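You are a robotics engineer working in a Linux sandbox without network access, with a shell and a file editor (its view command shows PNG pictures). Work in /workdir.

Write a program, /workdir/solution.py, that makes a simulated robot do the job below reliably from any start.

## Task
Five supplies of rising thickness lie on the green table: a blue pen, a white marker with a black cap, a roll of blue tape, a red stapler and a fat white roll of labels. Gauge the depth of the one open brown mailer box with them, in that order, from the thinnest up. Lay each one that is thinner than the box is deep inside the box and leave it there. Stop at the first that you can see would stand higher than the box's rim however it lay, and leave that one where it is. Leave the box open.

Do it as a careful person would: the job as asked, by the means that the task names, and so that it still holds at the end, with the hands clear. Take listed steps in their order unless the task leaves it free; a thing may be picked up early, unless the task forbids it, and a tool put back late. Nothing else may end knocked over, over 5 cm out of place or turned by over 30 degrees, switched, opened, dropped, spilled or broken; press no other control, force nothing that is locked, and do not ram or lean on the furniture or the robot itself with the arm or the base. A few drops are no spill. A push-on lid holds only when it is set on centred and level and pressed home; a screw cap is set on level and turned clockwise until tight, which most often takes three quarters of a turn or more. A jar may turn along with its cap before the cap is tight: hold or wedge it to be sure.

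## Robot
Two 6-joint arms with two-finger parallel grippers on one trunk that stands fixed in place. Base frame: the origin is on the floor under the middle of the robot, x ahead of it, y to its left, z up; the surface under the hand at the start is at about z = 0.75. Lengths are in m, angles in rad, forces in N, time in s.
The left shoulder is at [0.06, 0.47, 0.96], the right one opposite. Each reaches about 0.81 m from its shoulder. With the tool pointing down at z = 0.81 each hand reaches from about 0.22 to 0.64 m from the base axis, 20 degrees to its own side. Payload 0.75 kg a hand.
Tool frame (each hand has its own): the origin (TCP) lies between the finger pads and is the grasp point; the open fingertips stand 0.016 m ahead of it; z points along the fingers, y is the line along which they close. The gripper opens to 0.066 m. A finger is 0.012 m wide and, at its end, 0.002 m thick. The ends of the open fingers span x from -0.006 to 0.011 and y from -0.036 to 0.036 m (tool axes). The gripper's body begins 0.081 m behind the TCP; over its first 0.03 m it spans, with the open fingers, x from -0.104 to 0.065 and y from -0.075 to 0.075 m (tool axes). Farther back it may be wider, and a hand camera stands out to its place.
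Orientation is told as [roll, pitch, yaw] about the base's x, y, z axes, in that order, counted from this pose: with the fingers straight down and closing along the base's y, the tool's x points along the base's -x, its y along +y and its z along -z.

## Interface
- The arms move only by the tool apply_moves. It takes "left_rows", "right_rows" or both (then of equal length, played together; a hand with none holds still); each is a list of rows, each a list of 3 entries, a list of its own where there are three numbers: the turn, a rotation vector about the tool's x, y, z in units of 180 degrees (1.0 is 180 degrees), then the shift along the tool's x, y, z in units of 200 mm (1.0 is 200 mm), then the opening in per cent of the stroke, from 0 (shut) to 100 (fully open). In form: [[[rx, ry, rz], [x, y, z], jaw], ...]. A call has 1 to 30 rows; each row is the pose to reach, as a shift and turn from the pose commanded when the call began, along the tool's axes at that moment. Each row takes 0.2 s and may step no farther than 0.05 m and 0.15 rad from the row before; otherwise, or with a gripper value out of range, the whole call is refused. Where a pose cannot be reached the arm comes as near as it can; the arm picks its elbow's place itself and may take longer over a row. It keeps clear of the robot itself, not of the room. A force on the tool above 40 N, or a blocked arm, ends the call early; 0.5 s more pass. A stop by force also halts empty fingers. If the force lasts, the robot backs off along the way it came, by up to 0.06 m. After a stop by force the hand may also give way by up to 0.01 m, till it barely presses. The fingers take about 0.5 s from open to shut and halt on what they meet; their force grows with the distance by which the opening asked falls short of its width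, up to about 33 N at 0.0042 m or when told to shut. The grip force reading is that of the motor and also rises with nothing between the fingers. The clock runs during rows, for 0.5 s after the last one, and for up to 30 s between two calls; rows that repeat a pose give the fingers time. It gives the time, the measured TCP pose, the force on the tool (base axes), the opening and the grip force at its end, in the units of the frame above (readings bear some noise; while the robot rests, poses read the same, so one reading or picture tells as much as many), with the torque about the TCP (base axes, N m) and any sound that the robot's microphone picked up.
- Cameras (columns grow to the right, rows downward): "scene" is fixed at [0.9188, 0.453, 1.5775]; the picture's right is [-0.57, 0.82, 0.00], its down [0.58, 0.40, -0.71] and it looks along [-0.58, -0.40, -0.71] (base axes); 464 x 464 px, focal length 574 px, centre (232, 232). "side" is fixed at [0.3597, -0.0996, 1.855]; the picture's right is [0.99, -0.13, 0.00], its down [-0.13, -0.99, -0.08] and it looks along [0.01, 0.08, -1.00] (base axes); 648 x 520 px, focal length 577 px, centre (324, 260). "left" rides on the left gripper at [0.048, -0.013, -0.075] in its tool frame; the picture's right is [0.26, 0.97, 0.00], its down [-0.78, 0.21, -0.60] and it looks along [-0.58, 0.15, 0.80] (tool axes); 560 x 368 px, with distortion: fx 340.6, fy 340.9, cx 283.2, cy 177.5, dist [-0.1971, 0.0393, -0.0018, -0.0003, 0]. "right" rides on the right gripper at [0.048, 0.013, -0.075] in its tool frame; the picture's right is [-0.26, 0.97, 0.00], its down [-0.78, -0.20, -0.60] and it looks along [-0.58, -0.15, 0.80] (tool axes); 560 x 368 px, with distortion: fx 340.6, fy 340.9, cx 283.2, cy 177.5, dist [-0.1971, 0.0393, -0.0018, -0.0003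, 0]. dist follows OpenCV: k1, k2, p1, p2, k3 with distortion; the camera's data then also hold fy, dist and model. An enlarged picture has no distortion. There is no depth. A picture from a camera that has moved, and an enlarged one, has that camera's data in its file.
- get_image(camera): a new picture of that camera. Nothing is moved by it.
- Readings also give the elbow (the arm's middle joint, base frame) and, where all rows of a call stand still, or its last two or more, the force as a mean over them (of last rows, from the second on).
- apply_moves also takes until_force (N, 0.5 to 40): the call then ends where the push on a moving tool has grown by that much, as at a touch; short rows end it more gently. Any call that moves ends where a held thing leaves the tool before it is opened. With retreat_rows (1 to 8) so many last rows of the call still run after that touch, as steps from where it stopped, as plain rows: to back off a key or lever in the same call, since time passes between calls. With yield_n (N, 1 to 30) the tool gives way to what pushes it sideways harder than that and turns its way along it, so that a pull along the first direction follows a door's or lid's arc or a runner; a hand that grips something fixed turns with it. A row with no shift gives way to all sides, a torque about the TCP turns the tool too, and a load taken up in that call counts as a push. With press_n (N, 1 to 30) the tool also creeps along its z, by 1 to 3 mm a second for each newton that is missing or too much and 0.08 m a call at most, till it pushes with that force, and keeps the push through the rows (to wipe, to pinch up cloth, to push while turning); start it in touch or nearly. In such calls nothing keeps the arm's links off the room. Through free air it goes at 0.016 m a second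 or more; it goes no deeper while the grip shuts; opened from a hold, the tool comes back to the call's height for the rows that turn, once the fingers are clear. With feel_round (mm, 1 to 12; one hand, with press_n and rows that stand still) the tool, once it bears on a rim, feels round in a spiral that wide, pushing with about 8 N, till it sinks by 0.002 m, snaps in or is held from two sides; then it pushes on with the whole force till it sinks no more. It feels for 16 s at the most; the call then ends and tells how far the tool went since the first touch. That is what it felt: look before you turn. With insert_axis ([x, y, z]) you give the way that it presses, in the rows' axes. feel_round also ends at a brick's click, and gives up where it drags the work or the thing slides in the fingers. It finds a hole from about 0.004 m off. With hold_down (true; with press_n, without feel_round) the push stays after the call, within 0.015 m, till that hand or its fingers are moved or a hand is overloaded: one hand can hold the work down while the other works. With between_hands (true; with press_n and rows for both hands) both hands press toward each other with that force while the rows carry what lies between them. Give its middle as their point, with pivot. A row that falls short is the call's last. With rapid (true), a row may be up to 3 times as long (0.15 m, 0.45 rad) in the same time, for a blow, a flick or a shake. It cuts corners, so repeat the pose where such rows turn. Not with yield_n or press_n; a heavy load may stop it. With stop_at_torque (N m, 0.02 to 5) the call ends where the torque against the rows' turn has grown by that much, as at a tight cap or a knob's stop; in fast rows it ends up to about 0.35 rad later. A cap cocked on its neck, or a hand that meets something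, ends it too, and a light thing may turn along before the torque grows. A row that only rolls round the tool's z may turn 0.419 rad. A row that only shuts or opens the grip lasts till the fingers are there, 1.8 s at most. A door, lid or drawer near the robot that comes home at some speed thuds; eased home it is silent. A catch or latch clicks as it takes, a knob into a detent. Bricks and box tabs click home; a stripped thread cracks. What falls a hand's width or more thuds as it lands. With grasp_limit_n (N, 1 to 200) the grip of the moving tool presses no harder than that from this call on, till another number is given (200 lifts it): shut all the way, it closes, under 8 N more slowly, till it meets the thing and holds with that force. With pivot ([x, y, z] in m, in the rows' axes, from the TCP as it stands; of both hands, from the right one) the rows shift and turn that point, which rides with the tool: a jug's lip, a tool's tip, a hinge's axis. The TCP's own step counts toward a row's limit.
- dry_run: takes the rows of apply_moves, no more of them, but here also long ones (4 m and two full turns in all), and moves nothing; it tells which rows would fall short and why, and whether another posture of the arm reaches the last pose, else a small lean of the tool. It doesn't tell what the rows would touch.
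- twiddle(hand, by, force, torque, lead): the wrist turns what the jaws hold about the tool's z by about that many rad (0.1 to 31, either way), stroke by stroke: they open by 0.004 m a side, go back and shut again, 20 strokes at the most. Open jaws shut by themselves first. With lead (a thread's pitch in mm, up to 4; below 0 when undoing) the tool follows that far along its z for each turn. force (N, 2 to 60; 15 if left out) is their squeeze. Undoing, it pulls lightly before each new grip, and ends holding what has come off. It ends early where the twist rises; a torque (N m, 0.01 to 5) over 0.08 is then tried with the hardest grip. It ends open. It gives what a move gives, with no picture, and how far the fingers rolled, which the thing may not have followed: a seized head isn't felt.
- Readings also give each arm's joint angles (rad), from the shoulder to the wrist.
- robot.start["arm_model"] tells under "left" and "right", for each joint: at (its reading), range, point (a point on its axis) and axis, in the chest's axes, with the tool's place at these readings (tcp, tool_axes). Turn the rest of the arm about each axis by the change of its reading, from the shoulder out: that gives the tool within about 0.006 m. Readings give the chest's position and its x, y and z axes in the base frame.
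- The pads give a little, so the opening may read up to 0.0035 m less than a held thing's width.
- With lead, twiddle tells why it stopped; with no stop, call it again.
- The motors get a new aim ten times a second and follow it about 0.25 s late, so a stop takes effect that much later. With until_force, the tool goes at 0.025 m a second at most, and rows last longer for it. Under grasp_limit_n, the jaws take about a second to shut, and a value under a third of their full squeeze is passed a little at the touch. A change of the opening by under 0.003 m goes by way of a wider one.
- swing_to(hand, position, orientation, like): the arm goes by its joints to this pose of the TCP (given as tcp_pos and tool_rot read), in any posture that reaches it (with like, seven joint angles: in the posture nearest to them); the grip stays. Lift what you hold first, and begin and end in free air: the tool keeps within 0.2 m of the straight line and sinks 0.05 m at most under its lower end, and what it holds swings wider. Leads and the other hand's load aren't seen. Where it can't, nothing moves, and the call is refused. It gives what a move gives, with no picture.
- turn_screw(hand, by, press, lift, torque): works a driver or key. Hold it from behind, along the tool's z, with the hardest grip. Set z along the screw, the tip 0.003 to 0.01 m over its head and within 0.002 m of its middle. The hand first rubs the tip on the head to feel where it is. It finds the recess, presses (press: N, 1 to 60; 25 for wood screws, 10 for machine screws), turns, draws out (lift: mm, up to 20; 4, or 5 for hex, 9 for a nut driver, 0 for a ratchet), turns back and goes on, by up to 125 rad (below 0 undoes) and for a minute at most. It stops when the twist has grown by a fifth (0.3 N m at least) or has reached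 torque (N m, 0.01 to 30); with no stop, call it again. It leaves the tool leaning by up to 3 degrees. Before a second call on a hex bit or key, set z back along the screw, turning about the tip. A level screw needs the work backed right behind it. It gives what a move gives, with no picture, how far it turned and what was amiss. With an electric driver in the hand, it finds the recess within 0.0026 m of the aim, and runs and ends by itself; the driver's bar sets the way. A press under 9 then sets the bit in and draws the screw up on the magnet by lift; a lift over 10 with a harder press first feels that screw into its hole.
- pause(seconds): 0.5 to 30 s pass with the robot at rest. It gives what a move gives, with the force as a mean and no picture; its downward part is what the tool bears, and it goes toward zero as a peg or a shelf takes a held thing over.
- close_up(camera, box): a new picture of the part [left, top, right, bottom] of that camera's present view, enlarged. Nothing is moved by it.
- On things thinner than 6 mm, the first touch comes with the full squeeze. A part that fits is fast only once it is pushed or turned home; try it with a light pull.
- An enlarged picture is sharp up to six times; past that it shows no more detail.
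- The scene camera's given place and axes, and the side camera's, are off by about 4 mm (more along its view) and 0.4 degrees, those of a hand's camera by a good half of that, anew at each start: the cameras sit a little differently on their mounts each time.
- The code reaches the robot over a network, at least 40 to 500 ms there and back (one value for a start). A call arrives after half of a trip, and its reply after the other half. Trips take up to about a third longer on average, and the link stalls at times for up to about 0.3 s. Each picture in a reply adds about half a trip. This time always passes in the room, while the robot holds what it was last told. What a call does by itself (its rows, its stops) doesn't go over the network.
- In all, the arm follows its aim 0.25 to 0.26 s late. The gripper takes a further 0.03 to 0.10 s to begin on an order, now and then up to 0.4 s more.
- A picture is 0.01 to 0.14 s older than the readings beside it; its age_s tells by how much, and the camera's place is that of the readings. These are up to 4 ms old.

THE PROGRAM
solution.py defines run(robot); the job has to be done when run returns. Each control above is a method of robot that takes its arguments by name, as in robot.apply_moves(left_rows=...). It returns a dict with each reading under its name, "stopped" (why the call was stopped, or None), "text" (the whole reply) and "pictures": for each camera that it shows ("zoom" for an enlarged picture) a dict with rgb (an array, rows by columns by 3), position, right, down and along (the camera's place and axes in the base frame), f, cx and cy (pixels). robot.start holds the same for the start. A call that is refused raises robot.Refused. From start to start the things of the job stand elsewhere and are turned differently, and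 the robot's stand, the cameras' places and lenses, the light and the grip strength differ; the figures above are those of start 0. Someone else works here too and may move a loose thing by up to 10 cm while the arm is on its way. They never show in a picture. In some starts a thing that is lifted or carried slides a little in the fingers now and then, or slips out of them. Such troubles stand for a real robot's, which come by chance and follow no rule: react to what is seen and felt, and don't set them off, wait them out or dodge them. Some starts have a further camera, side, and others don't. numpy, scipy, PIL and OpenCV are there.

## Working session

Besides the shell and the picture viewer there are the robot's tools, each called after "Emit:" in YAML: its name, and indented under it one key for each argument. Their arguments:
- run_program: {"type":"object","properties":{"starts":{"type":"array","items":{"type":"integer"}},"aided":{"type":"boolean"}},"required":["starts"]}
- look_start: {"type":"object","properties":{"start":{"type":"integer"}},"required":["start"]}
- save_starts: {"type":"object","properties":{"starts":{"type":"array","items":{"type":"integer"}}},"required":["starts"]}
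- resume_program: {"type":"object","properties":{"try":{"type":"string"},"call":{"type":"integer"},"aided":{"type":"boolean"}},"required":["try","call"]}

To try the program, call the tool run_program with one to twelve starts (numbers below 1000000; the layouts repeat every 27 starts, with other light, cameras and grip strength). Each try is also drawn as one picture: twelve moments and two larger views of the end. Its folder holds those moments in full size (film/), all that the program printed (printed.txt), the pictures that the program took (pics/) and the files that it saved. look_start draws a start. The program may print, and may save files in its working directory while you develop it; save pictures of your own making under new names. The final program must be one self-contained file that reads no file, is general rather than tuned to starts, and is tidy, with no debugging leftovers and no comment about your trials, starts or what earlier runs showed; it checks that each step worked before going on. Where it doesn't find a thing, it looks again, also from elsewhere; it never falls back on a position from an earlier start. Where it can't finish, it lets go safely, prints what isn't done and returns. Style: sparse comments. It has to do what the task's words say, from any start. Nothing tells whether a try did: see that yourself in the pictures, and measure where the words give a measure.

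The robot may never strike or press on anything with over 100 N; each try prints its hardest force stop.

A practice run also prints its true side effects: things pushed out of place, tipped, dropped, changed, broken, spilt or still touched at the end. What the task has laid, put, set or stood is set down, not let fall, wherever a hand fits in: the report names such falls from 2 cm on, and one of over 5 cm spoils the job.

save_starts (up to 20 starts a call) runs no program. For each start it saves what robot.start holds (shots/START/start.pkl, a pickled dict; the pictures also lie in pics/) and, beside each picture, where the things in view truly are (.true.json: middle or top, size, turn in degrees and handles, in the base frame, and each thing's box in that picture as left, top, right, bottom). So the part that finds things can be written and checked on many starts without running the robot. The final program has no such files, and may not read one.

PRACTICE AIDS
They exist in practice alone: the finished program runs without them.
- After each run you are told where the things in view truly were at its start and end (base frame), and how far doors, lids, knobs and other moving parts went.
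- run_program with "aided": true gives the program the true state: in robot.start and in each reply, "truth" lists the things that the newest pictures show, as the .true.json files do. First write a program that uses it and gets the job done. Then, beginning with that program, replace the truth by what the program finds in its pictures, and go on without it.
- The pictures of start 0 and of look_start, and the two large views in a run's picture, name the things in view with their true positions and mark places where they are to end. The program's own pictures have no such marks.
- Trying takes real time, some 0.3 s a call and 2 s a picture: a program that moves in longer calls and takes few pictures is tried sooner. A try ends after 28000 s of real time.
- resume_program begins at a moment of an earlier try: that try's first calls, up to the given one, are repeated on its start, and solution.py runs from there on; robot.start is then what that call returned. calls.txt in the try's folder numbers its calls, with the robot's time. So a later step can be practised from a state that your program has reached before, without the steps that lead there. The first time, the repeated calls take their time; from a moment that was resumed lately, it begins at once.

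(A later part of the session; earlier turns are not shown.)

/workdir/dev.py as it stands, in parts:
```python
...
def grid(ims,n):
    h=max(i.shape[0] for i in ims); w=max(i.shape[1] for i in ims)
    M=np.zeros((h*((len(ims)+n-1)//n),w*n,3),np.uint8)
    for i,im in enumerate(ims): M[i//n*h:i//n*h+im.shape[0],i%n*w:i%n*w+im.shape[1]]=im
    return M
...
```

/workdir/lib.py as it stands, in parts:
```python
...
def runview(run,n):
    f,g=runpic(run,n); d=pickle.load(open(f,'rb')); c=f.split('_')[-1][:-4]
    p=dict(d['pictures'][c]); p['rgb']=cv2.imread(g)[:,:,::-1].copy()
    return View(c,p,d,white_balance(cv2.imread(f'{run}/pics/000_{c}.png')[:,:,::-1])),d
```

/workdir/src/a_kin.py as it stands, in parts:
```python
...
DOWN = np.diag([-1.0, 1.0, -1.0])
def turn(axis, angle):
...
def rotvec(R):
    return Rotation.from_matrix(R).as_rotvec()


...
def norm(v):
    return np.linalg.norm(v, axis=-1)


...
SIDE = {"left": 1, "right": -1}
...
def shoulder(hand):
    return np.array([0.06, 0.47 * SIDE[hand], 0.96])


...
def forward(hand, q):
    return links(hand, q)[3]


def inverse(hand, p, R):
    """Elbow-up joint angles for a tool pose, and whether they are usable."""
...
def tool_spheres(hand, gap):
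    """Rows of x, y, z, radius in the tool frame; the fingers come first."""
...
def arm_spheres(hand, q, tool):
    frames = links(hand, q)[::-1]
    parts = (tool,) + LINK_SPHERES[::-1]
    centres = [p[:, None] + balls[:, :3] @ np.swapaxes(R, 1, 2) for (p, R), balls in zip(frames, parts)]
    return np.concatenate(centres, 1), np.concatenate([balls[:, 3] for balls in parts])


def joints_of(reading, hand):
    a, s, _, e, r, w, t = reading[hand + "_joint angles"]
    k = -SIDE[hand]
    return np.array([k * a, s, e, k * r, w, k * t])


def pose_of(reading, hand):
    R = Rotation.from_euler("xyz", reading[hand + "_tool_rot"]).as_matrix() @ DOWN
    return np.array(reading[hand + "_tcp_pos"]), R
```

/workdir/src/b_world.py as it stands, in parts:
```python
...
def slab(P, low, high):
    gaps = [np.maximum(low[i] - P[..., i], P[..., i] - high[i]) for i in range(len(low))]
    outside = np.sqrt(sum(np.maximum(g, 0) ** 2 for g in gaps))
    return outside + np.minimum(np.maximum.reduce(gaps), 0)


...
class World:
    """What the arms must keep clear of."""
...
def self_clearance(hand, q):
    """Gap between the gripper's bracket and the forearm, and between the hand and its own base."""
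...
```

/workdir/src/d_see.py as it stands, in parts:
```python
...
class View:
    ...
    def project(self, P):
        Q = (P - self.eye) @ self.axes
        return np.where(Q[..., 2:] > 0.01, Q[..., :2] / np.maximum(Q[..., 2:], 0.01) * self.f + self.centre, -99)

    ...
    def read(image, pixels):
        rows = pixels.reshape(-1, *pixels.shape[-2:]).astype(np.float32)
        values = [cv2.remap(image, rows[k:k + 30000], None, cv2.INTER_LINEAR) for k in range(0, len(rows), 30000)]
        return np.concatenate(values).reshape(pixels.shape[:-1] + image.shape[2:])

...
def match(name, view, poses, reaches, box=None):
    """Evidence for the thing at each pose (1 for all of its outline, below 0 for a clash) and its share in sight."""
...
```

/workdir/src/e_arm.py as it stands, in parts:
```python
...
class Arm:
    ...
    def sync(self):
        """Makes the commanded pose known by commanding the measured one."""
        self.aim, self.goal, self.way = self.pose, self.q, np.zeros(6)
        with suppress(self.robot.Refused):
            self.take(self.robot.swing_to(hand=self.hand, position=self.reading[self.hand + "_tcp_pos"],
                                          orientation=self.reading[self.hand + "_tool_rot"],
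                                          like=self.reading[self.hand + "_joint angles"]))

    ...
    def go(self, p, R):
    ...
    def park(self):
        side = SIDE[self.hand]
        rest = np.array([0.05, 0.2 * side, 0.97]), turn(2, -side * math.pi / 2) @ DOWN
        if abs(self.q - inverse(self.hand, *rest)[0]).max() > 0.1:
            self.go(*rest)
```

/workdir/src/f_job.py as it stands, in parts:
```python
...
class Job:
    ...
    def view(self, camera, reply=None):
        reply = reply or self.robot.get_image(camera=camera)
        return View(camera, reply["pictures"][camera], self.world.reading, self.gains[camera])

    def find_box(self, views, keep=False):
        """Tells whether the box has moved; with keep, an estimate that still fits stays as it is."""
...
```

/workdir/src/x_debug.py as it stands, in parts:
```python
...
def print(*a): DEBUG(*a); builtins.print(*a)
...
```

View /workdir/v/c2.png

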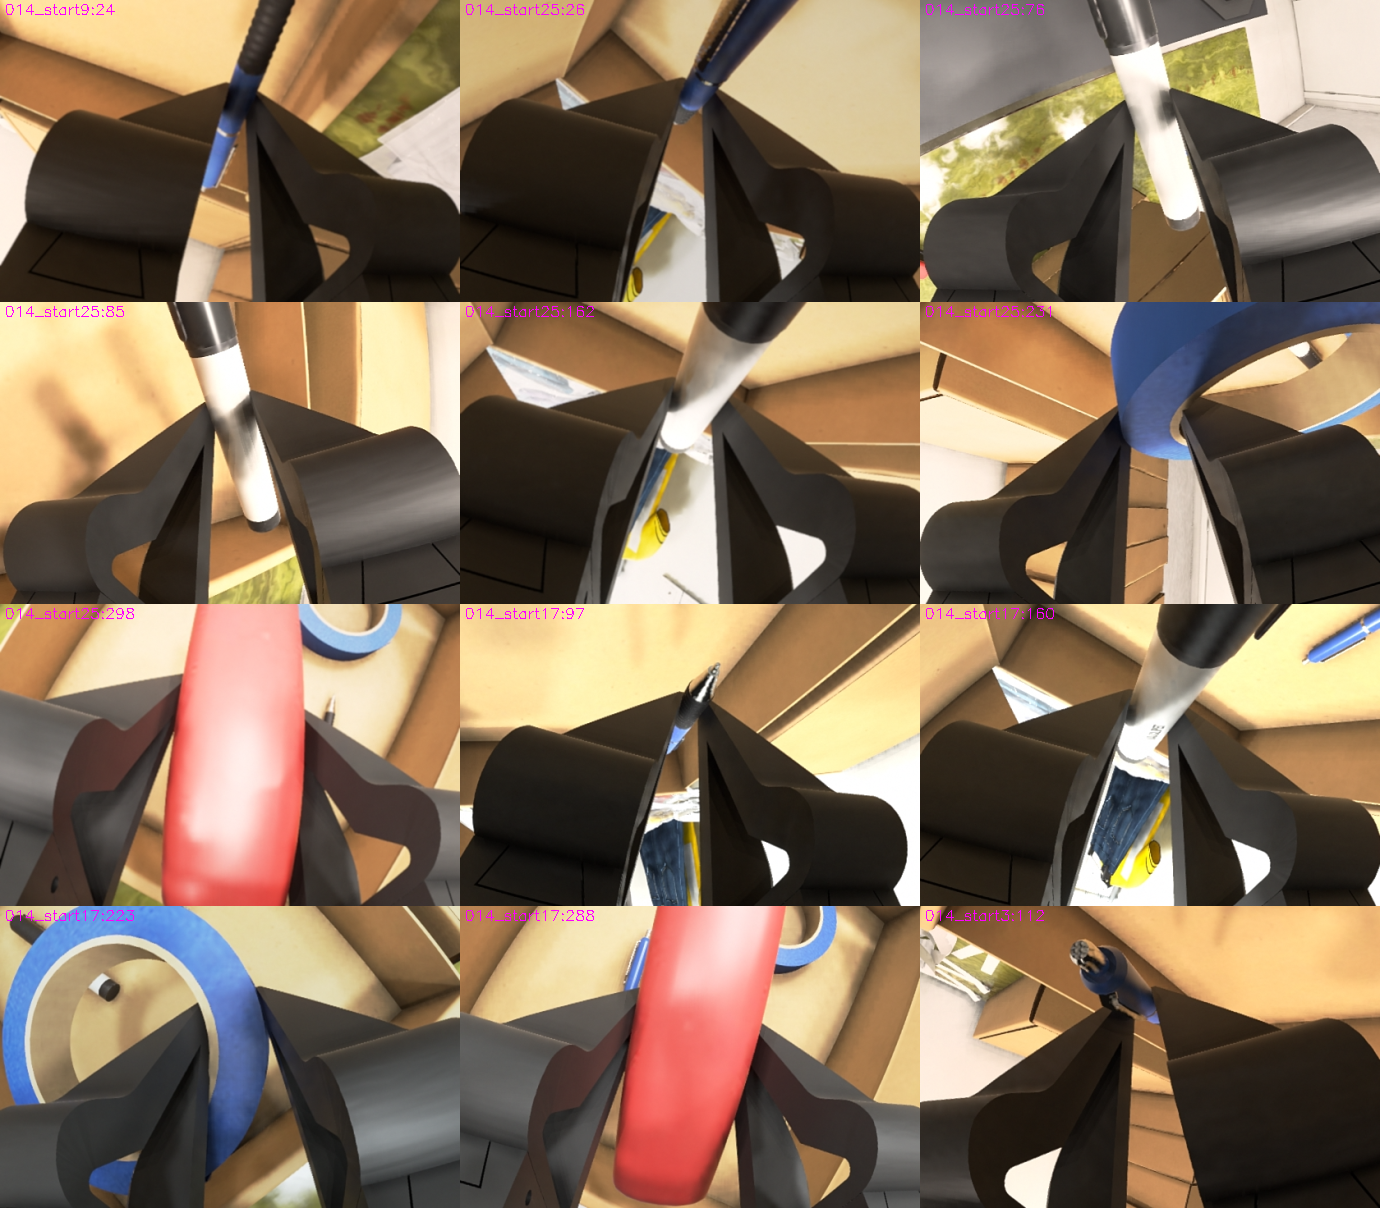

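```bash
cd /workdir; cat > t_err.py <<'E'
from lib import *
import re
rows=[]
for run in sorted(glob.glob('runs/01[2-9]_*')+glob.glob('runs/0[2-9]*')):
    f=run+'/log.txt' if os.path.exists(run+'/log.txt') else run+'/printed.txt'
    L=open(f).read().split('\n'); name=None
    for i,l in enumerate(L):
        if l.startswith('====='): name=l.split()[1]
        if l.startswith('box') and 'err' in l: eb=np.array(re.search(r'err \[(.*?)\]',l).group(1).split(),float)
        if 'lay at' in l: rest=np.array(re.search(r'\[(.*?)\]',l).group(1).split(),float)
        if 'relaxed' in l: rel=np.array(re.search(r'\[(.*?)\]',l).group(1).split(),float)
        if 'before release' in l and 'err' in l:
            m=re.search(r'\[(\d+) (left|right)',L[i-1])
            if not m: continue
            d=pickle.load(open(f'{run}/r{int(m.group(1)):03d}_{m.group(2)}.pkl','rb')); h=m.group(2)
            e=-np.array(re.search(r'err \[(.*?)\]',l).group(1).split(),float)-rel[:2]
            p,R=pose_of(d,h); q=joints_of(d,h); u=(p-shoulder(h))[:2]; reach=norm(u); u/=reach; t=np.array([-u[1],u[0]])*SIDE[h]
            rows.append((run[5:],name,h,rest[3]>.751,reach,R[:2,2]@u,R[:2,2]@t,e@u,e@t,eb@u,eb@t,q[2]))
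for r in sorted([r for r in rows if r[3]],key=lambda r:r[4]): print('%-12s %-7s %-5s %d reach %.2f lean r %5.2f t %5.2f | true-read r %4.0f t %4.0f | box err r %4.0f t %4.0f e %.2f'%r)
A=np.array([r[4:] for r in rows]); X=np.c_[np.ones(len(A)),A[:,:3]]
for k in (3,4):
    c,*_=np.linalg.lstsq(X,A[:,k],rcond=None); print(len(A),c,A[:,k].mean(),A[:,k].std(),(A[:,k]-X@c).std())
print(A[:,5:7].std(0))
E
python t_err.py | tail -50
```

```text
014_start22  stapler right 1 reach 0.67 lean r  0.43 t  0.21 | true-read r    6 t   -7 | box err r    3 t    3 e 0.70
013_start7   marker  right 1 reach 0.67 lean r  0.45 t -0.20 | true-read r    3 t    2 | box err r   -4 t    1 e 0.75
014_start22  pen     right 1 reach 0.67 lean r  0.53 t  0.51 | true-read r   15 t   -9 | box err r    4 t    4 e 0.82
014_start18  tape    right 1 reach 0.67 lean r  0.45 t -0.02 | true-read r    4 t   -2 | box err r    5 t    3 e 0.72
013_start12  stapler right 1 reach 0.67 lean r  0.49 t  0.08 | true-read r   10 t    8 | box err r    4 t   -3 e 0.81
014_start25  pen     left  1 reach 0.67 lean r  0.48 t -0.43 | true-read r  -10 t   -0 | box err r    1 t   -9 e 0.71
014_start25  tape    right 1 reach 0.68 lean r  0.51 t -0.40 | true-read r    1 t    0 | box err r   -6 t   -6 e 0.75
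012_start0   stapler right 1 reach 0.68 lean r  0.49 t -0.06 | true-read r    0 t   -5 | box err r   -1 t   10 e 0.75
012_start2   marker  left  1 reach 0.68 lean r  0.62 t  0.41 | true-read r   -4 t    8 | box err r    0 t    5 e 0.93
013_start20  pen     left  1 reach 0.69 lean r  0.49 t -0.10 | true-read r    2 t    3 | box err r    2 t    5 e 0.67
014_start17  pen     left  1 reach 0.69 lean r  0.52 t -0.25 | true-read r   -6 t   -1 | box err r    0 t   -7 e 0.71
014_start9   pen     left  1 reach 0.69 lean r  0.52 t  0.06 | true-read r   -3 t    1 | box err r    3 t  -13 e 0.73
013_start20  stapler left  1 reach 0.69 lean r  0.53 t -0.25 | true-read r    2 t    5 | box err r    6 t    0 e 0.70
013_start10  tape    right 1 reach 0.69 lean r  0.61 t -0.00 | true-read r   -1 t   -2 | box err r   -6 t    3 e 0.89
014_start22  marker  right 1 reach 0.69 lean r  0.63 t  0.42 | true-read r    1 t   -8 | box err r    2 t    5 e 0.85
013_start20  tape    left  1 reach 0.70 lean r  0.65 t -0.43 | true-read r   -1 t   11 | box err r    1 t    5 e 0.84
013_start6   tape    right 1 reach 0.70 lean r  0.64 t -0.06 | true-read r    0 t   -9 | box err r   -6 t    2 e 0.87
014_start25  stapler left  1 reach 0.70 lean r  0.57 t -0.18 | true-read r   -9 t    2 | box err r   -0 t   -9 e 0.71
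013_start16  marker  left  1 reach 0.70 lean r  0.66 t -0.12 | true-read r    7 t    5 | box err r   -0 t   -5 e 0.89
013_start26  stapler right 1 reach 0.70 lean r  0.57 t -0.17 | true-read r    6 t    1 | box err r    5 t   -3 e 0.70
013_start6   marker  right 1 reach 0.70 lean r  0.65 t -0.05 | true-read r   -0 t   -9 | box err r   -7 t    2 e 0.87
013_start14  tape    left  1 reach 0.70 lean r  0.67 t  0.18 | true-read r   -3 t   11 | box err r   -8 t   -1 e 0.90
012_start0   marker  right 1 reach 0.70 lean r  0.67 t  0.31 | true-read r  -12 t   -1 | box err r   -0 t    9 e 0.87
013_start7   tape    right 1 reach 0.70 lean r  0.61 t -0.04 | true-read r   -2 t    1 | box err r   -2 t   -1 e 0.77
013_start13  marker  left  1 reach 0.70 lean r  0.68 t  0.04 | true-read r    4 t    1 | box err r    4 t   -5 e 0.89
012_start4   tape    left  1 reach 0.70 lean r  0.66 t -0.05 | true-read r   -5 t   17 | box err r   -1 t   -2 e 0.85
013_start16  tape    left  1 reach 0.70 lean r  0.66 t -0.01 | true-read r    1 t    5 | box err r   -0 t   -6 e 0.86
012_start2   tape    left  1 reach 0.70 lean r  0.66 t -0.09 | true-read r   -1 t    9 | box err r   -2 t    7 e 0.84
012_start4   marker  left  1 reach 0.70 lean r  0.69 t -0.25 | true-read r  -11 t    8 | box err r   -0 t   -1 e 0.88
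014_start18  marker  right 1 reach 0.71 lean r  0.69 t  0.22 | true-read r   15 t  -12 | box err r    6 t    2 e 0.89
013_start8   pen     right 1 reach 0.71 lean r  0.65 t -0.23 | true-read r   -2 t  -16 | box err r    4 t    8 e 0.81
012_start1   tape    right 1 reach 0.71 lean r  0.70 t  0.29 | true-read r   -2 t    6 | box err r    2 t    0 e 0.89
014_start18  stapler right 1 reach 0.71 lean r  0.64 t -0.08 | true-read r   19 t   -7 | box err r    5 t    3 e 0.79
013_start5   marker  left  1 reach 0.71 lean r  0.69 t  0.09 | true-read r    0 t   -5 | box err r    1 t   16 e 0.89
014_start25  marker  left  1 reach 0.71 lean r  0.67 t -0.30 | true-read r  -12 t    2 | box err r    0 t   -9 e 0.79
013_start20  marker  left  1 reach 0.71 lean r  0.60 t  0.01 | true-read r   -9 t   16 | box err r    2 t    5 e 0.64
013_start10  pen     right 1 reach 0.71 lean r  0.73 t  0.21 | true-read r   -3 t    0 | box err r   -5 t    5 e 0.89
013_start12  marker  right 1 reach 0.71 lean r  0.71 t  0.12 | true-read r   -0 t   11 | box err r    2 t   -4 e 0.87
013_start8   marker  right 1 reach 0.71 lean r  0.71 t -0.12 | true-read r    1 t  -19 | box err r    9 t    3 e 0.87
014_start17  tape    right 1 reach 0.71 lean r  0.63 t -0.16 | true-read r    4 t    4 | box err r   -4 t    4 e 0.67
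012_start0   tape    right 1 reach 0.72 lean r  0.72 t -0.09 | true-read r   -4 t   -6 | box err r   -1 t    9 e 0.85
013_start6   pen     right 1 reach 0.72 lean r  0.72 t -0.13 | true-read r   -4 t  -19 | box err r   -7 t    1 e 0.85
012_start2   pen     left  1 reach 0.72 lean r  0.75 t  0.28 | true-read r   -6 t   10 | box err r    1 t    5 e 0.86
013_start5   tape    left  1 reach 0.72 lean r  0.72 t  0.10 | true-read r   -2 t   -4 | box err r   -3 t   15 e 0.85
013_start8   tape    right 1 reach 0.72 lean r  0.72 t  0.10 | true-read r   10 t  -13 | box err r   10 t    4 e 0.84
014_start23  pen     left  1 reach 0.72 lean r  0.76 t  0.22 | true-read r    0 t    2 | box err r    4 t   -8 e 0.85
014_start19  marker  right 1 reach 0.73 lean r  0.75 t  0.11 | true-read r   -4 t  -23 | box err r   -2 t   -9 e 0.77
139 [-7.196 14.731 -6.561 -2.435] -0.4061758853162825 5.955698726575759 5.828715517812544
139 [-1.221  4.035 -4.238  0.524] -0.11374939521787078 6.678781579955106 6.6090982984630555
[4.649 5.111]
```

```bash
cd /workdir; cat > t_force.py <<'E'
from lib import *
import re
rows=[]
for run in sorted(glob.glob('runs/01[2-9]_*')+glob.glob('runs/0[2-9]*')):
    f=run+'/log.txt' if os.path.exists(run+'/log.txt') else run+'/printed.txt'
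    L=open(f).read().split('\n'); F=[]
    for i,l in enumerate(L):
        if 'lay at' in l: F=[]
        if l.startswith('   lower') or 'relaxed' in l: F.append(norm(np.array(eval(l[l.rindex('['):]))))
        if 'before release' in l:
            m=re.search(r'\[(\d+) (left|right)',L[i-1])
            if not m: continue
            d=pickle.load(open(f'{run}/r{int(m.group(1)):03d}_{m.group(2)}.pkl','rb')); q=joints_of(d,m.group(2)); rows.append((q[2],max(F)))
        if l.startswith('stopped in') and 'force' in l:
            h='left' if 'left hand' in l else 'right'
            for k in range(i,i-25,-1):
                if L[k].startswith(h+'_joint angles'): print(run,h,L[k].split(':')[1], [x for x in L[k-7:k] if x.startswith(h+'_tcp')]); break
A=np.array(rows)
for lo,hi in ((.5,.66),(.66,.7),(.7,.75),(.75,.8),(.8,.85),(.85,.9),(.9,1.),(1,1.3),(1.3,3)):
    f=A[(A[:,0]>lo)&(A[:,0]<=hi),1]
    if len(f): print(lo,hi,len(f),np.sort(f)[::-1][:8].round(),np.median(f).round())
E
python t_force.py
```

```text
runs/013_start14 right  [0.632, 0.312, 0.0, 2.203, -0.33, 0.508, 1.192] ['right_tcp_pos: [0.363, -0.2869, 0.7888]']
runs/013_start20 left  [0.449, 1.03, 0.0, 0.606, 0.417, 0.911, 2.442] ['left_tcp_pos: [0.6633, 0.1092, 0.8923]']
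runs/014_start3 right  [0.452, 1.011, 0.0, 0.564, 0.185, 0.777, -0.66] ['right_tcp_pos: [0.7036, -0.1293, 0.9305]']
runs/014_start3 right  [0.473, 1.028, 0.0, 0.581, 0.162, 0.801, -0.693] ['right_tcp_pos: [0.6911, -0.1215, 0.9049]']
runs/014_start3 right  [0.625, 0.555, 0.0, 0.639, 0.234, 0.682, -0.414] ['right_tcp_pos: [0.5922, -0.051, 1.2378]']
runs/014_start3 right  [0.482, 1.033, 0.0, 0.592, 0.166, 0.801, -0.705] ['right_tcp_pos: [0.6857, -0.1158, 0.8968]']
runs/014_start3 right  [0.476, 0.965, 0.0, 0.559, 0.223, 0.805, -0.667] ['right_tcp_pos: [0.6898, -0.109, 0.9623]']
runs/014_start3 right  [0.471, 0.96, 0.0, 0.571, 0.213, 0.792, -0.583] ['right_tcp_pos: [0.693, -0.1141, 0.9627]']
runs/014_start3 right  [0.475, 0.953, 0.0, 0.581, 0.222, 0.798, -0.586] ['right_tcp_pos: [0.6891, -0.1113, 0.9623]']
runs/014_start3 right  [0.482, 0.862, 0.0, 0.623, 0.272, 0.808, -0.609] ['right_tcp_pos: [0.6753, -0.104, 1.0087]']
0.5 0.66 3 [28. 22. 12.] 22.0
0.66 0.7 8 [29. 27. 18. 15. 14. 14. 12.  8.] 15.0
0.7 0.75 19 [39. 33. 31. 31. 30. 29. 28. 27.] 25.0
0.75 0.8 19 [37. 36. 34. 34. 33. 32. 31. 30.] 29.0
0.8 0.85 14 [35. 32. 31. 30. 29. 28. 28. 25.] 27.0
0.85 0.9 30 [33. 32. 31. 31. 30. 30. 30. 29.] 27.0
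0.9 1.0 6 [29. 28. 22. 22. 21. 15.] 22.0
1 1.3 15 [28. 26. 26. 26. 25. 23. 20. 20.] 20.0
1.3 3 25 [27. 25. 22. 21. 20. 20. 19. 18.] 16.0
```

```bash
cd /workdir; awk '/relay marker \[-0.546/{f=1} f' runs/014_start25/log.txt | grep -E -v "^chest|spot" | cut -c1-200 | head -64; python - <<'E'
import sys; sys.path.insert(0,'/workdir')
from lib import *
for f in sorted(glob.glob('runs/014_start25/r0[5-9]*right.pkl')):
    d=pickle.load(open(f,'rb')); print(f[-14:], d['right_tcp_pos'], joints_of(d,'right'), d['right_joint angles'][2])
E
```

```text
   relay marker [-0.546  0.     0.705  0.    -0.002 -0.089  0.    -0.057  0.043 -1.981  0.     0.     0.   ] 17.12
go right room [  -8.   32.  108. 1012.] ends [97. -8.] len 543 True
      [46 right t=139 cpu=59]
  follow marker [15.4 -4.   3.4 -3. ] 0.51 0.6 | err [ 5. -1.] 2 tilt 0 z [0.75, 0.768]
   lower 14 pos [14.8  4.8 23.2] [-0.5, 1.8, 4.9]
   lower 11 pos [14.9  4.7 21.3] [0.3, 3.3, 5.8]
   lower 8 pos [14.8  5.  18.1] [0.9, 3.6, 5.4]
   lower 5 pos [14.8  4.6 15.2] [0.6, 2.7, 5.1]
   lower 2 pos [14.7  4.  11.3] [-1.8, -3.7, 5.7]
   lower -1 pos [14.4  3.9  8. ] [-1.8, -3.3, 5.1]
   lower -4 pos [14.6  4.2  4.6] [-1.9, -3.8, 4.9]
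   lower -7 pos [14.5  4.   1.8] [-2.3, -4.2, 6.1]
   lower -10 pos [14.6  4.2  0.3] [-1.3, -3.9, 4.9]
   lower -13 pos [14.5  4.  -0.5] [-1.2, -3.4, 4.9]
   lower -16 pos [14.5  4.  -0.7] [-1.8, -4.4, 5.0]
   relaxed [22.9  6.2  5.1] [-0.8, 1.6, -9.3]
  width 0.0155 short -0.7
      [61 right t=152 cpu=60]
   in hand [3.09 0.81 1.91 0.   0.02] [0.07 0.13 0.19 0.17 0.18 0.18 0.37 0.37 0.37 0.38 0.28 0.19 0.26 0.24 0.11]
  lay at [ 0.3    0.036 -1.981  0.75 ] fall 0.0
go right room [ -4.  12. 103.  41.] ends [32. -4.] len 447 True
      [64 side t=160 cpu=62]
      [65 scene t=160 cpu=62]
box [ 0.627 -0.04 ] [101.2 112.2] 0.079 0.56 False | err [-6. -6.] 0.2 lid 112.2
      [66 right t=160 cpu=62]
   in hand [-1.36 -0.78  0.37  0.05 -0.  ] [-0.04  0.07  0.13  0.13  0.2   0.21  0.41  0.41  0.4   0.4   0.06  0.06 -0.    0.04  0.06]
  swing 0.05 0.41 planned slope 0.0 | err [-6.  0.] 3 tilt 123 z [0.864, 0.892]
go right room [ -4.  33. 103.  78.] ends [-4. 23.] len 126 True
   lower 14 pos [11.1  4.4 32. ] [3.3, 5.3, 6.8]
   relaxed [19.5  8.8 45.3] [-5.9, -10.5, -5.4]
Trying again: the marker met something before it was down.
   plan marker [-0.546  0.     0.705  0.    -0.002 -0.089  0.    -0.113 -0.009  0.287 -0.303 -0.788 -0.002] 19.59
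  lay at [ 0.679 -0.111  2.269  0.753] fall 0.014
go right room [ 1. 69. 53. 20.] ends [3. 1.] len 1323 True
      [74 side t=188 cpu=72]
      [75 scene t=188 cpu=72]
box [ 0.627 -0.04 ] [101.2 112.2] 0.0787 0.5 False | err [-6. -6.] 0.2 lid 112.2
      [76 right t=188 cpu=73]
   in hand [ 4.78 -0.58 -3.07  0.18 -0.  ] [ 0.03 -0.01 -0.01  0.   -0.04 -0.01  0.13  0.22  0.22  0.17  0.13  0.07  0.11 -0.02 -0.03]
  swing 0.18 0.22 planned slope -0.3 | err [517. -85.] -54 tilt 158 z [1.186, 1.232]
go right room [-10.  39.  94.  28.] ends [ 1. -6.] len 174 True
   lower 14 pos [-442.4  113.7  504.9] [12.3, 20.5, 19.2]
STOP t: 193.6
left_tcp_pos: [0.0485, 0.2027, 0.9734]
left_tool_rot: [0.002, -0.011, -1.578]
left_contact_force: [-0.1, -1.4, -1.3]
left_torque: [0.02, 0.03, 0.0]
left_gripper_width: 0.0537
left_gripper_force: 0.0
left_joint angles: [1.614, -0.262, 0.0, 2.145, -0.002, 1.248, 0.037]
left_elbow: [0.0632, 0.4923, 1.2674]
right_tcp_pos: [0.2358, -0.004, 1.2892]
right_tool_rot: [0.819, 0.134, 0.075]
right_contact_force: [12.3, 20.5, 19.2]
right_torque: [-0.35, -0.02, 0.02]
right_gripper_width: 0.0154
right_gripper_force: 33.0
right_joint angles: [1.004, 0.372, 0.0, 0.44, 0.538, 1.653, 1.223]
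right_elbow: [0.1508, -0.337, 1.2162]
right joints allow a turn about the tool's z of: [1.745, -4.189]
stops so far: 1
Trying again: the right arm halted (row 1 steps farther than a row can; nothing moved).
   plan marker [-0.546  0.     0.705  0.    -0.002 -0.089  0.    -0.114 -0.011  0.325 -0.26  -0.831  0.003] 20.88
  lay at [ 0.683 -0.111  2.284  0.753] fall 0.014
r061_right.pkl [0.2589, -0.0477, 0.7732] [ 1.171  0.684  1.543 -0.117  0.953 -0.572] 0.0
r066_right.pkl [0.3113, 0.0422, 0.8882] [ 1.124  0.977  0.564 -0.024  1.658 -0.037] 0.0
r076_right.pkl [0.1749, -0.0314, 1.2136] [1.121 0.086 1.08  0.456 1.496 1.126] 0.0
r085_right.pkl [0.6811, -0.1186, 0.8775] [0.396 1.014 0.77  0.716 0.698 0.895] 0.0
r094_right.pkl [0.353, -0.2415, 0.8682] [ 0.712  0.218  1.967 -0.115  0.944 -1.625] 0.0
```

```bash
cd /workdir; python - <<'E'
import sys; sys.path.insert(0,'/workdir')
from lib import *
import collections,re
C=collections.Counter()
for f in sorted(glob.glob('runs/01[34]*/r*.pkl')):
    d=pickle.load(open(f,'rb'))
    for l in d['text'].split('\n'):
        if not re.match(r'(left|right)_|t:|chest',l): C[re.sub(r'[-\d.]+','#',l)[:200]]+=1
for k,v in C.most_common(30): print(v,k)
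print(d.keys())
E
sed -n 40,80p runs/014_start25/calls.txt | tr '\n' ';'; grep -rh -i "short" runs/00[3-9]*/printed.txt | grep -v width | sed 's/[-0-9.]\+/#/g' | sort | uniq -c | sort -rn | head -20
```

```text
1328 taken
dict_keys(['stopped', 'text', 't', 'left_tcp_pos', 'left_tool_rot', 'left_contact_force', 'left_torque', 'left_gripper_width', 'left_gripper_force', 'left_joint angles', 'left_elbow', 'right_tcp_pos', 'right_tool_rot', 'right_contact_force', 'right_torque', 'right_gripper_width', 'right_gripper_force', 'right_joint angles', 'right_elbow', "right joints allow a turn about the tool's z of", 'chest position', 'chest axes', 'truth', 'taken', 'pictures', 'all', 'things', 'box'])
40 116.1 s swing_to;41 118.0 s apply_moves;42 123.4 s apply_moves;43 123.5 s get_image;44 123.8 s get_image;45 138.7 s apply_moves;46 138.9 s get_image;47 140.1 s apply_moves;48 141.4 s apply_moves;49 142.2 s apply_moves;50 143.1 s apply_moves;51 144.0 s apply_moves;52 144.8 s apply_moves;53 145.7 s apply_moves;54 146.5 s apply_moves;55 147.4 s apply_moves;56 148.2 s apply_moves;57 149.1 s apply_moves;58 150.0 s apply_moves;59 151.0 s apply_moves;60 152.5 s apply_moves;61 152.6 s get_image;62 154.4 s apply_moves;63 160.2 s apply_moves;64 160.4 s get_image;65 160.7 s get_image;66 161.6 s get_image;67 165.4 s apply_moves;68 166.5 s apply_moves;69 167.5 s apply_moves;70 169.2 s apply_moves;71 184.7 s apply_moves;72 185.8 s apply_moves;73 188.1 s apply_moves;74 188.2 s get_image;75 188.5 s get_image;76 189.5 s get_image;77 192.8 s apply_moves;78 193.6 s apply_moves;79 194.7 s swing_to;80 203.9 s apply_moves;      1 {'stopped': None, 'text': 'left hand would fall short: row # (row #: the arm is stretched; short by # m and # rad; no clear posture reaches the last pose from here)', 'left hand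 would fall short': 'row # (row #: the arm is stretched; short by # m and # rad; no clear posture reaches the last pose from here)', 'truth': [{'name': 'pen', 'centre': [#, #, #], 'size': [#, #, #], 'yaw': #, 'tilt': #, 'foot_top_z': [#, #]}, {'name': 'mailer box', 'top': [#, #, #], 'size': [#, #], 'yaw': #}, {'name': 'marker pen', 'centre': [#, #, #], 'size': [#, #, #], 'yaw': #, 'tilt': #, 'foot_top_z': [#, #]}, {'name': 'masking tape', 'centre': [#, #, #], 'size': [#, #, #], 'yaw': #, 'tilt': #, 'foot_top_z': [#, #]}, {'name': 'stapler', 'centre': [#, #, #], 'size': [#, #, #], 'yaw': #, 'tilt': #, 'foot_top_z': [#, #]}, {'name': 'dust flap', 'centre': [#, #, #], 'handles': [[#, #, #]], 'moves': 'turns', 'axis': [#, #, #], 'pivot': [#, #, #], 'now': #, 'shut_open': [#, #]}, {'name': 'stapler arm', 'centre': [#, #, #], 'handles': [[#, #, #]], 'moves': 'turns', 'axis': [#, #, #], 'pivot': [#, #, #], 'now': #, 'shut_open': [#, #]}, {'name': 'mailer box lid', 'centre': [#, #, #], 'handles': [[#, #, #]], 'moves': 'turns', 'axis': [#, #, #], 'pivot': [#, #, #], 'now': #, 'shut_open': [#, #]}, {'name': 'front flap', 'centre': [#, #, #], 'handles': [[#, #, #]], 'moves': 'turns', 'axis': [#, #, #], 'pivot': [#, #, #], 'now': #, 'shut_open': [#, #]}, {'name': 'label roll', 'centre': [#, #, #], 'size': [#, #, #], 'yaw': #, 'tilt': #, 'foot_top_z': [#, #]}, {'name': 'mailer box', 'centre': [#, #, #], 'size': [#, #, #], 'yaw': #, 'tilt': #, 'foot_top_z': [#, #]}, {'name': 'bagged grey top', 'centre': [#, #, #], 'size': [#, #, #], 'yaw': #, 'tilt': #, 'foot_top_z': [#, #]}], 'pictures': {}}
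```

```bash
cd /workdir; cat > src/x_dry.py <<'E'


import pickle
def DEBUG(*a): pass
def CHECK(*a): return ''
def run(robot):
    job = Job(robot)
    job.find_box([job.view(c, robot.start) for c in job.gains]); job.world.clutter = np.ones(World.SHAPE)
    for arm in job.arms.values(): arm.park()
    rng = np.random.default_rng(1); out = []
    for hand in SIDE:
        arm = job.arms[hand]; s = SIDE[hand]
        arm.go(np.array([0.33, 0.25 * s, 0.98]), turn(2, -s * 0.7) @ DOWN)
        n = 0
        while n < (500 if hand == 'right' else 250):
            low = rng.random() < 0.4
            p = rng.uniform((0.12, -0.45, 0.76), (0.3, 0.1, 0.9)) if low else rng.uniform((0.02, -0.2, 0.9), (0.33, 0.1, 1.35))
            p[1] *= -s
            R = turn(2, rng.uniform(-3.2, 3.2)) @ turn(1, rng.uniform(-0.8, 0.8)) @ turn(0, rng.uniform(-0.5, 0.5)) @ DOWN
            q, ok = inverse(hand, p, R)
            if not ok or q[2] < 0.7 or self_clearance(hand, q[None])[0] < 0.01: continue
            path = np.linspace(arm.goal, q, 9)[1:]
            P, Rs = forward(hand, path); p0, R0 = arm.aim
            spins = rotvec(R0.T @ Rs)
            if norm(spins).max() > 2.8: continue
            rows = [[(v / math.pi).tolist(), ((a - p0) @ R0 / 0.2).tolist(), 50] for v, a in zip(spins, P)]
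            try: text = robot.dry_run(**{hand + '_rows': rows})['text']
            except robot.Refused as e: text = 'REFUSED ' + str(e)
            out.append((hand, path, text)); n += 1
        arm.park()
    pickle.dump(out, open('dry.pkl', 'wb'))
E
cp solution.py solution_014.py; cat src/a_kin.py src/b_world.py src/c_plan.py src/d_see.py src/e_arm.py src/f_job.py src/x_dry.py > solution.py; python -c "import solution"
```

```text
(no output)
```

Emit:
run_program:
  starts: [0]
  aided: true

```text
start 0: the program ran to its end; ended at 254 s after 758 calls; force stops 0; side effects: none; picture: runs/015_start0/film.png
truly, at the start (base frame, m): pen middle [0.272, 0.148, 0.755], turned -168.0 degrees; mailer box top [0.64, -0.015, 0.753], turned 6.0 degrees; marker pen middle [0.267, -0.092, 0.759], turned -151.0 degrees; masking tape middle [0.37, 0.331, 0.762], turned 164.0 degrees; stapler middle [0.278, -0.338, 0.766], turned -23.0 degrees; dust flap middle [0.455, 0.141, 0.981], turned to 0.0 degrees (shut 0.0, open 60.0); stapler arm middle [0.279, -0.339, 0.791], turned to -0.0 degrees (shut 0.0, open 9.0); mailer box lid middle [0.617, 0.191, 0.97], turned to 112.2 degrees (shut 0.0, open 112.0); front flap middle [0.61, 0.259, 1.148], turned to 90.0 degrees (shut 0.0, open 90.0); label roll middle [0.243, -0.45, 0.803], turned -90.0 degrees; mailer box middle [0.64, -0.014, 0.792], turned 6.0 degrees; bagged grey top middle [0.579, -0.441, 0.783], turned -91.0 degrees; bagged light blue top middle [0.579, -0.472, 0.798], turned -88.0 degrees; bagged black top middle [0.607, -0.434, 0.764], turned -92.0 degrees
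truly, at the end (base frame, m): pen middle [0.272, 0.148, 0.755], turned -168.0 degrees; mailer box top [0.64, -0.015, 0.753], turned 6.0 degrees; marker pen middle [0.267, -0.092, 0.759], turned -151.0 degrees; masking tape middle [0.37, 0.331, 0.762], turned 164.0 degrees; stapler middle [0.278, -0.338, 0.766], turned -23.0 degrees; stapler arm middle [0.279, -0.339, 0.791], turned to -0.0 degrees (shut 0.0, open 9.0); label roll middle [0.243, -0.45, 0.803], turned -90.0 degrees; dust flap middle [0.455, 0.141, 0.981], turned to 0.0 degrees (shut 0.0, open 60.0)
truly, parts that move: dust flap turns from 0 (shut) to 60 (open) degrees: 0 at the start, 0 to 0 on the way, 0 at the end; stapler arm turns from 0 (shut) to 9 (open) degrees: -0 at the start, -0 to -0 on the way, -0 at the end; mailer box lid turns from 0 (shut) to 112 (open) degrees: 112.2 at the start, 112.2 to 112.2 on the way, 112.2 at the end; front flap turns from 0 (shut) to 90 (open) degrees: 90 at the start, 90 to 90 on the way, 90 at the end
```

```bash
cd /workdir; ls runs/015_start0; python - <<'E'
import pickle,re,collections
D=pickle.load(open('runs/015_start0/dry.pkl','rb')); print(len(D))
C=collections.Counter(re.sub(r'[-\d.]+','#',t)[:330] for _,_,t in D)
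for k,v in C.most_common(25): print(v,k)
for h,p,t in D[:400]:
    if 'body' in t: print(t); break
E
```

```text
calls.txt
dry.pkl
film
film.png
pics
printed.txt
solution.py
750
597 every row is in reach
31 right hand would fall short: row # (row #: the arm would meet the robot's body; short by # m and # rad; no clear posture reaches the last pose from here; it does with the tool turned by [#, #, #] rad about the base axes)
24 right hand would fall short: row #, # (row #: the arm would meet the robot's body; short by # m and # rad; no clear posture reaches the last pose from here)
24 right hand would fall short: row # (row #: the arm would meet the robot's body; short by # m and # rad; no clear posture reaches the last pose from here)
18 left hand would fall short: row #, # (row #: the arm would meet the robot's body; short by # m and # rad; no clear posture reaches the last pose from here)
14 right hand would fall short: row #, #, # (row #: the arm would meet the robot's body; short by # m and # rad; no clear posture reaches the last pose from here)
13 left hand would fall short: row # (row #: the arm would meet the robot's body; short by # m and # rad; no clear posture reaches the last pose from here)
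11 left hand would fall short: row # (row #: the arm would meet the robot's body; short by # m and # rad; no clear posture reaches the last pose from here; it does with the tool turned by [#, #, #] rad about the base axes)
9 left hand would fall short: row #, #, # (row #: the arm would meet the robot's body; short by # m and # rad; no clear posture reaches the last pose from here)
3 right hand would fall short: row #, #, #, # (row #: the arm would meet the robot's body; short by # m and # rad; no clear posture reaches the last pose from here)
2 left hand would fall short: row #, #, #, # (row #: the arm would meet the robot's body; short by # m and # rad; no clear posture reaches the last pose from here)
1 left hand would fall short: row #, # (row #: the arm would meet the robot's body; short by # m and # rad; no clear posture reaches the last pose from here; it does with the tool turned by [#, #, #] rad about the base axes)
1 left hand would fall short: row # (row #: the arm would meet the other arm; short by # m and # rad; another posture of the arm reaches the last pose)
1 right hand would fall short: row # (row #: the arm would meet the other arm; short by # m and # rad; no clear posture reaches the last pose from here; it does with the tool turned by [#, #, #] rad about the base axes)
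1 right hand would fall short: row #, # (row #: the arm would meet the other arm; short by # m and # rad; another posture of the arm reaches the last pose)
left hand would fall short: row 6, 7, 8 (row 6: the arm would meet the robot's body; short by 0.03 m and 0.105 rad; no clear posture reaches the last pose from here)
```

```bash
cd /workdir; cat > t_dry.py <<'E'
from lib import *
import re
D=pickle.load(open('runs/015_start0/dry.pkl','rb'))
S=[]
for h,path,t in D:
    if 'other arm' in t: continue
    bad=[]
    if 'fall short' in t: bad=[int(x)-1 for x in re.search(r'short: row ([\d, ]+) \(',t).group(1).split(',')]
    C,r=arm_spheres(h,path,tool_spheres(h,0.033))
    for k in range(8):
        if not bad or k<=bad[0]: S.append((h,C[k],r,k in bad, float(re.search(r'short by ([\d.]+)',t).group(1)) if k in bad else 0))
C=np.array([s[1] for s in S]); r=S[0][2]; bad=np.array([s[3] for s in S]); short=np.array([s[4] for s in S])
plat=slab(C,(-.3,-.6,0),(.18,.6,.833))-r
print(len(S),bad.sum())
def pole(x,z1=2): return (slab(np.stack([np.hypot(C[...,0]-x,C[...,1]),C[...,2]],-1),(-1,0),(0,z1))-r)
P=plat.min(1)
for x in (0,.03,.06,.08,.1):
    d=pole(x).min(1); m=P>.03
    print(x,'bad pole dist',np.sort(d[m&bad])[::-1][:12].round(3),'good',np.sort(d[m&~bad])[:8].round(3))
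d=pole(.06).min(1); m=d>.1
print('plat bad',np.sort(P[m&bad])[::-1].round(3),'\ngood',np.sort(P[m&~bad])[:25].round(3))
m=bad&(P>.03)
for i in np.flatnonzero(m):
    d=pole(.06)[i]; k=d.argmin(); print(k,C[i,k].round(3),r[k],round(d[k],3),short[i])
E
python t_dry.py
```

```text
5872 150
0 bad pole dist [] good [-0.02  -0.019 -0.018 -0.011 -0.011 -0.011 -0.011 -0.01 ]
0.03 bad pole dist [] good [-0.025 -0.025 -0.017 -0.017 -0.017 -0.016 -0.016 -0.015]
0.06 bad pole dist [] good [-0.027 -0.023 -0.022 -0.019 -0.018 -0.016 -0.014 -0.014]
0.08 bad pole dist [] good [-0.029 -0.027 -0.025 -0.025 -0.021 -0.021 -0.021 -0.02 ]
0.1 bad pole dist [] good [-0.027 -0.024 -0.022 -0.021 -0.02  -0.02  -0.02  -0.02 ]
plat bad [ 0.005  0.005  0.004  0.004  0.003  0.003  0.002  0.002  0.002  0.002  0.001  0.001  0.001  0.001 -0.    -0.    -0.001 -0.002 -0.002 -0.002 -0.002 -0.002 -0.003 -0.003 -0.003 -0.004 -0.004 -0.005
 -0.005 -0.005 -0.005 -0.005 -0.006 -0.006 -0.006 -0.006 -0.006 -0.006 -0.007 -0.007 -0.007 -0.007 -0.007 -0.008 -0.008 -0.008 -0.009 -0.009 -0.009 -0.009 -0.009 -0.01  -0.01  -0.01  -0.011 -0.011
 -0.011 -0.011 -0.011 -0.012 -0.012 -0.013 -0.014 -0.014 -0.014 -0.015 -0.015 -0.015 -0.017 -0.017 -0.017 -0.017 -0.017 -0.018 -0.018 -0.019 -0.02  -0.02  -0.021 -0.023 -0.024 -0.024 -0.03 ] 
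good [-0.007 -0.005 -0.004 -0.002 -0.002 -0.002 -0.002 -0.     0.001  0.002  0.002  0.002  0.002  0.003  0.003  0.003  0.004  0.004  0.004  0.004  0.005  0.005  0.005  0.005  0.006]
```

```bash
cd /workdir; cat > v_pole.py <<'E'
from lib import *
ims=[]
for run,n in (('014_start19',205),('014_start19',204),('014_start25',75)):
    v,d=runview('runs/'+run,n); im=cv2.resize(v.rgb[:,:,::-1],None,fx=1.3,fy=1.3)
    for x in (-.1,-.05,0,.05,.1,.18):
        for z,c in ((.833,(0,255,255)),(1.1,(255,0,255))):
            p=(v.project(np.array([x,0,z]))*1.3).round().astype(int).tolist(); cv2.circle(im,p,2,c,-1); cv2.putText(im,str(x),p,0,.35,c,1)
    ims.append(im[:400,:700])
cv2.imwrite('v/c2.png',grid(ims,2))
E
python v_pole.py
```

```text
(no output)
```

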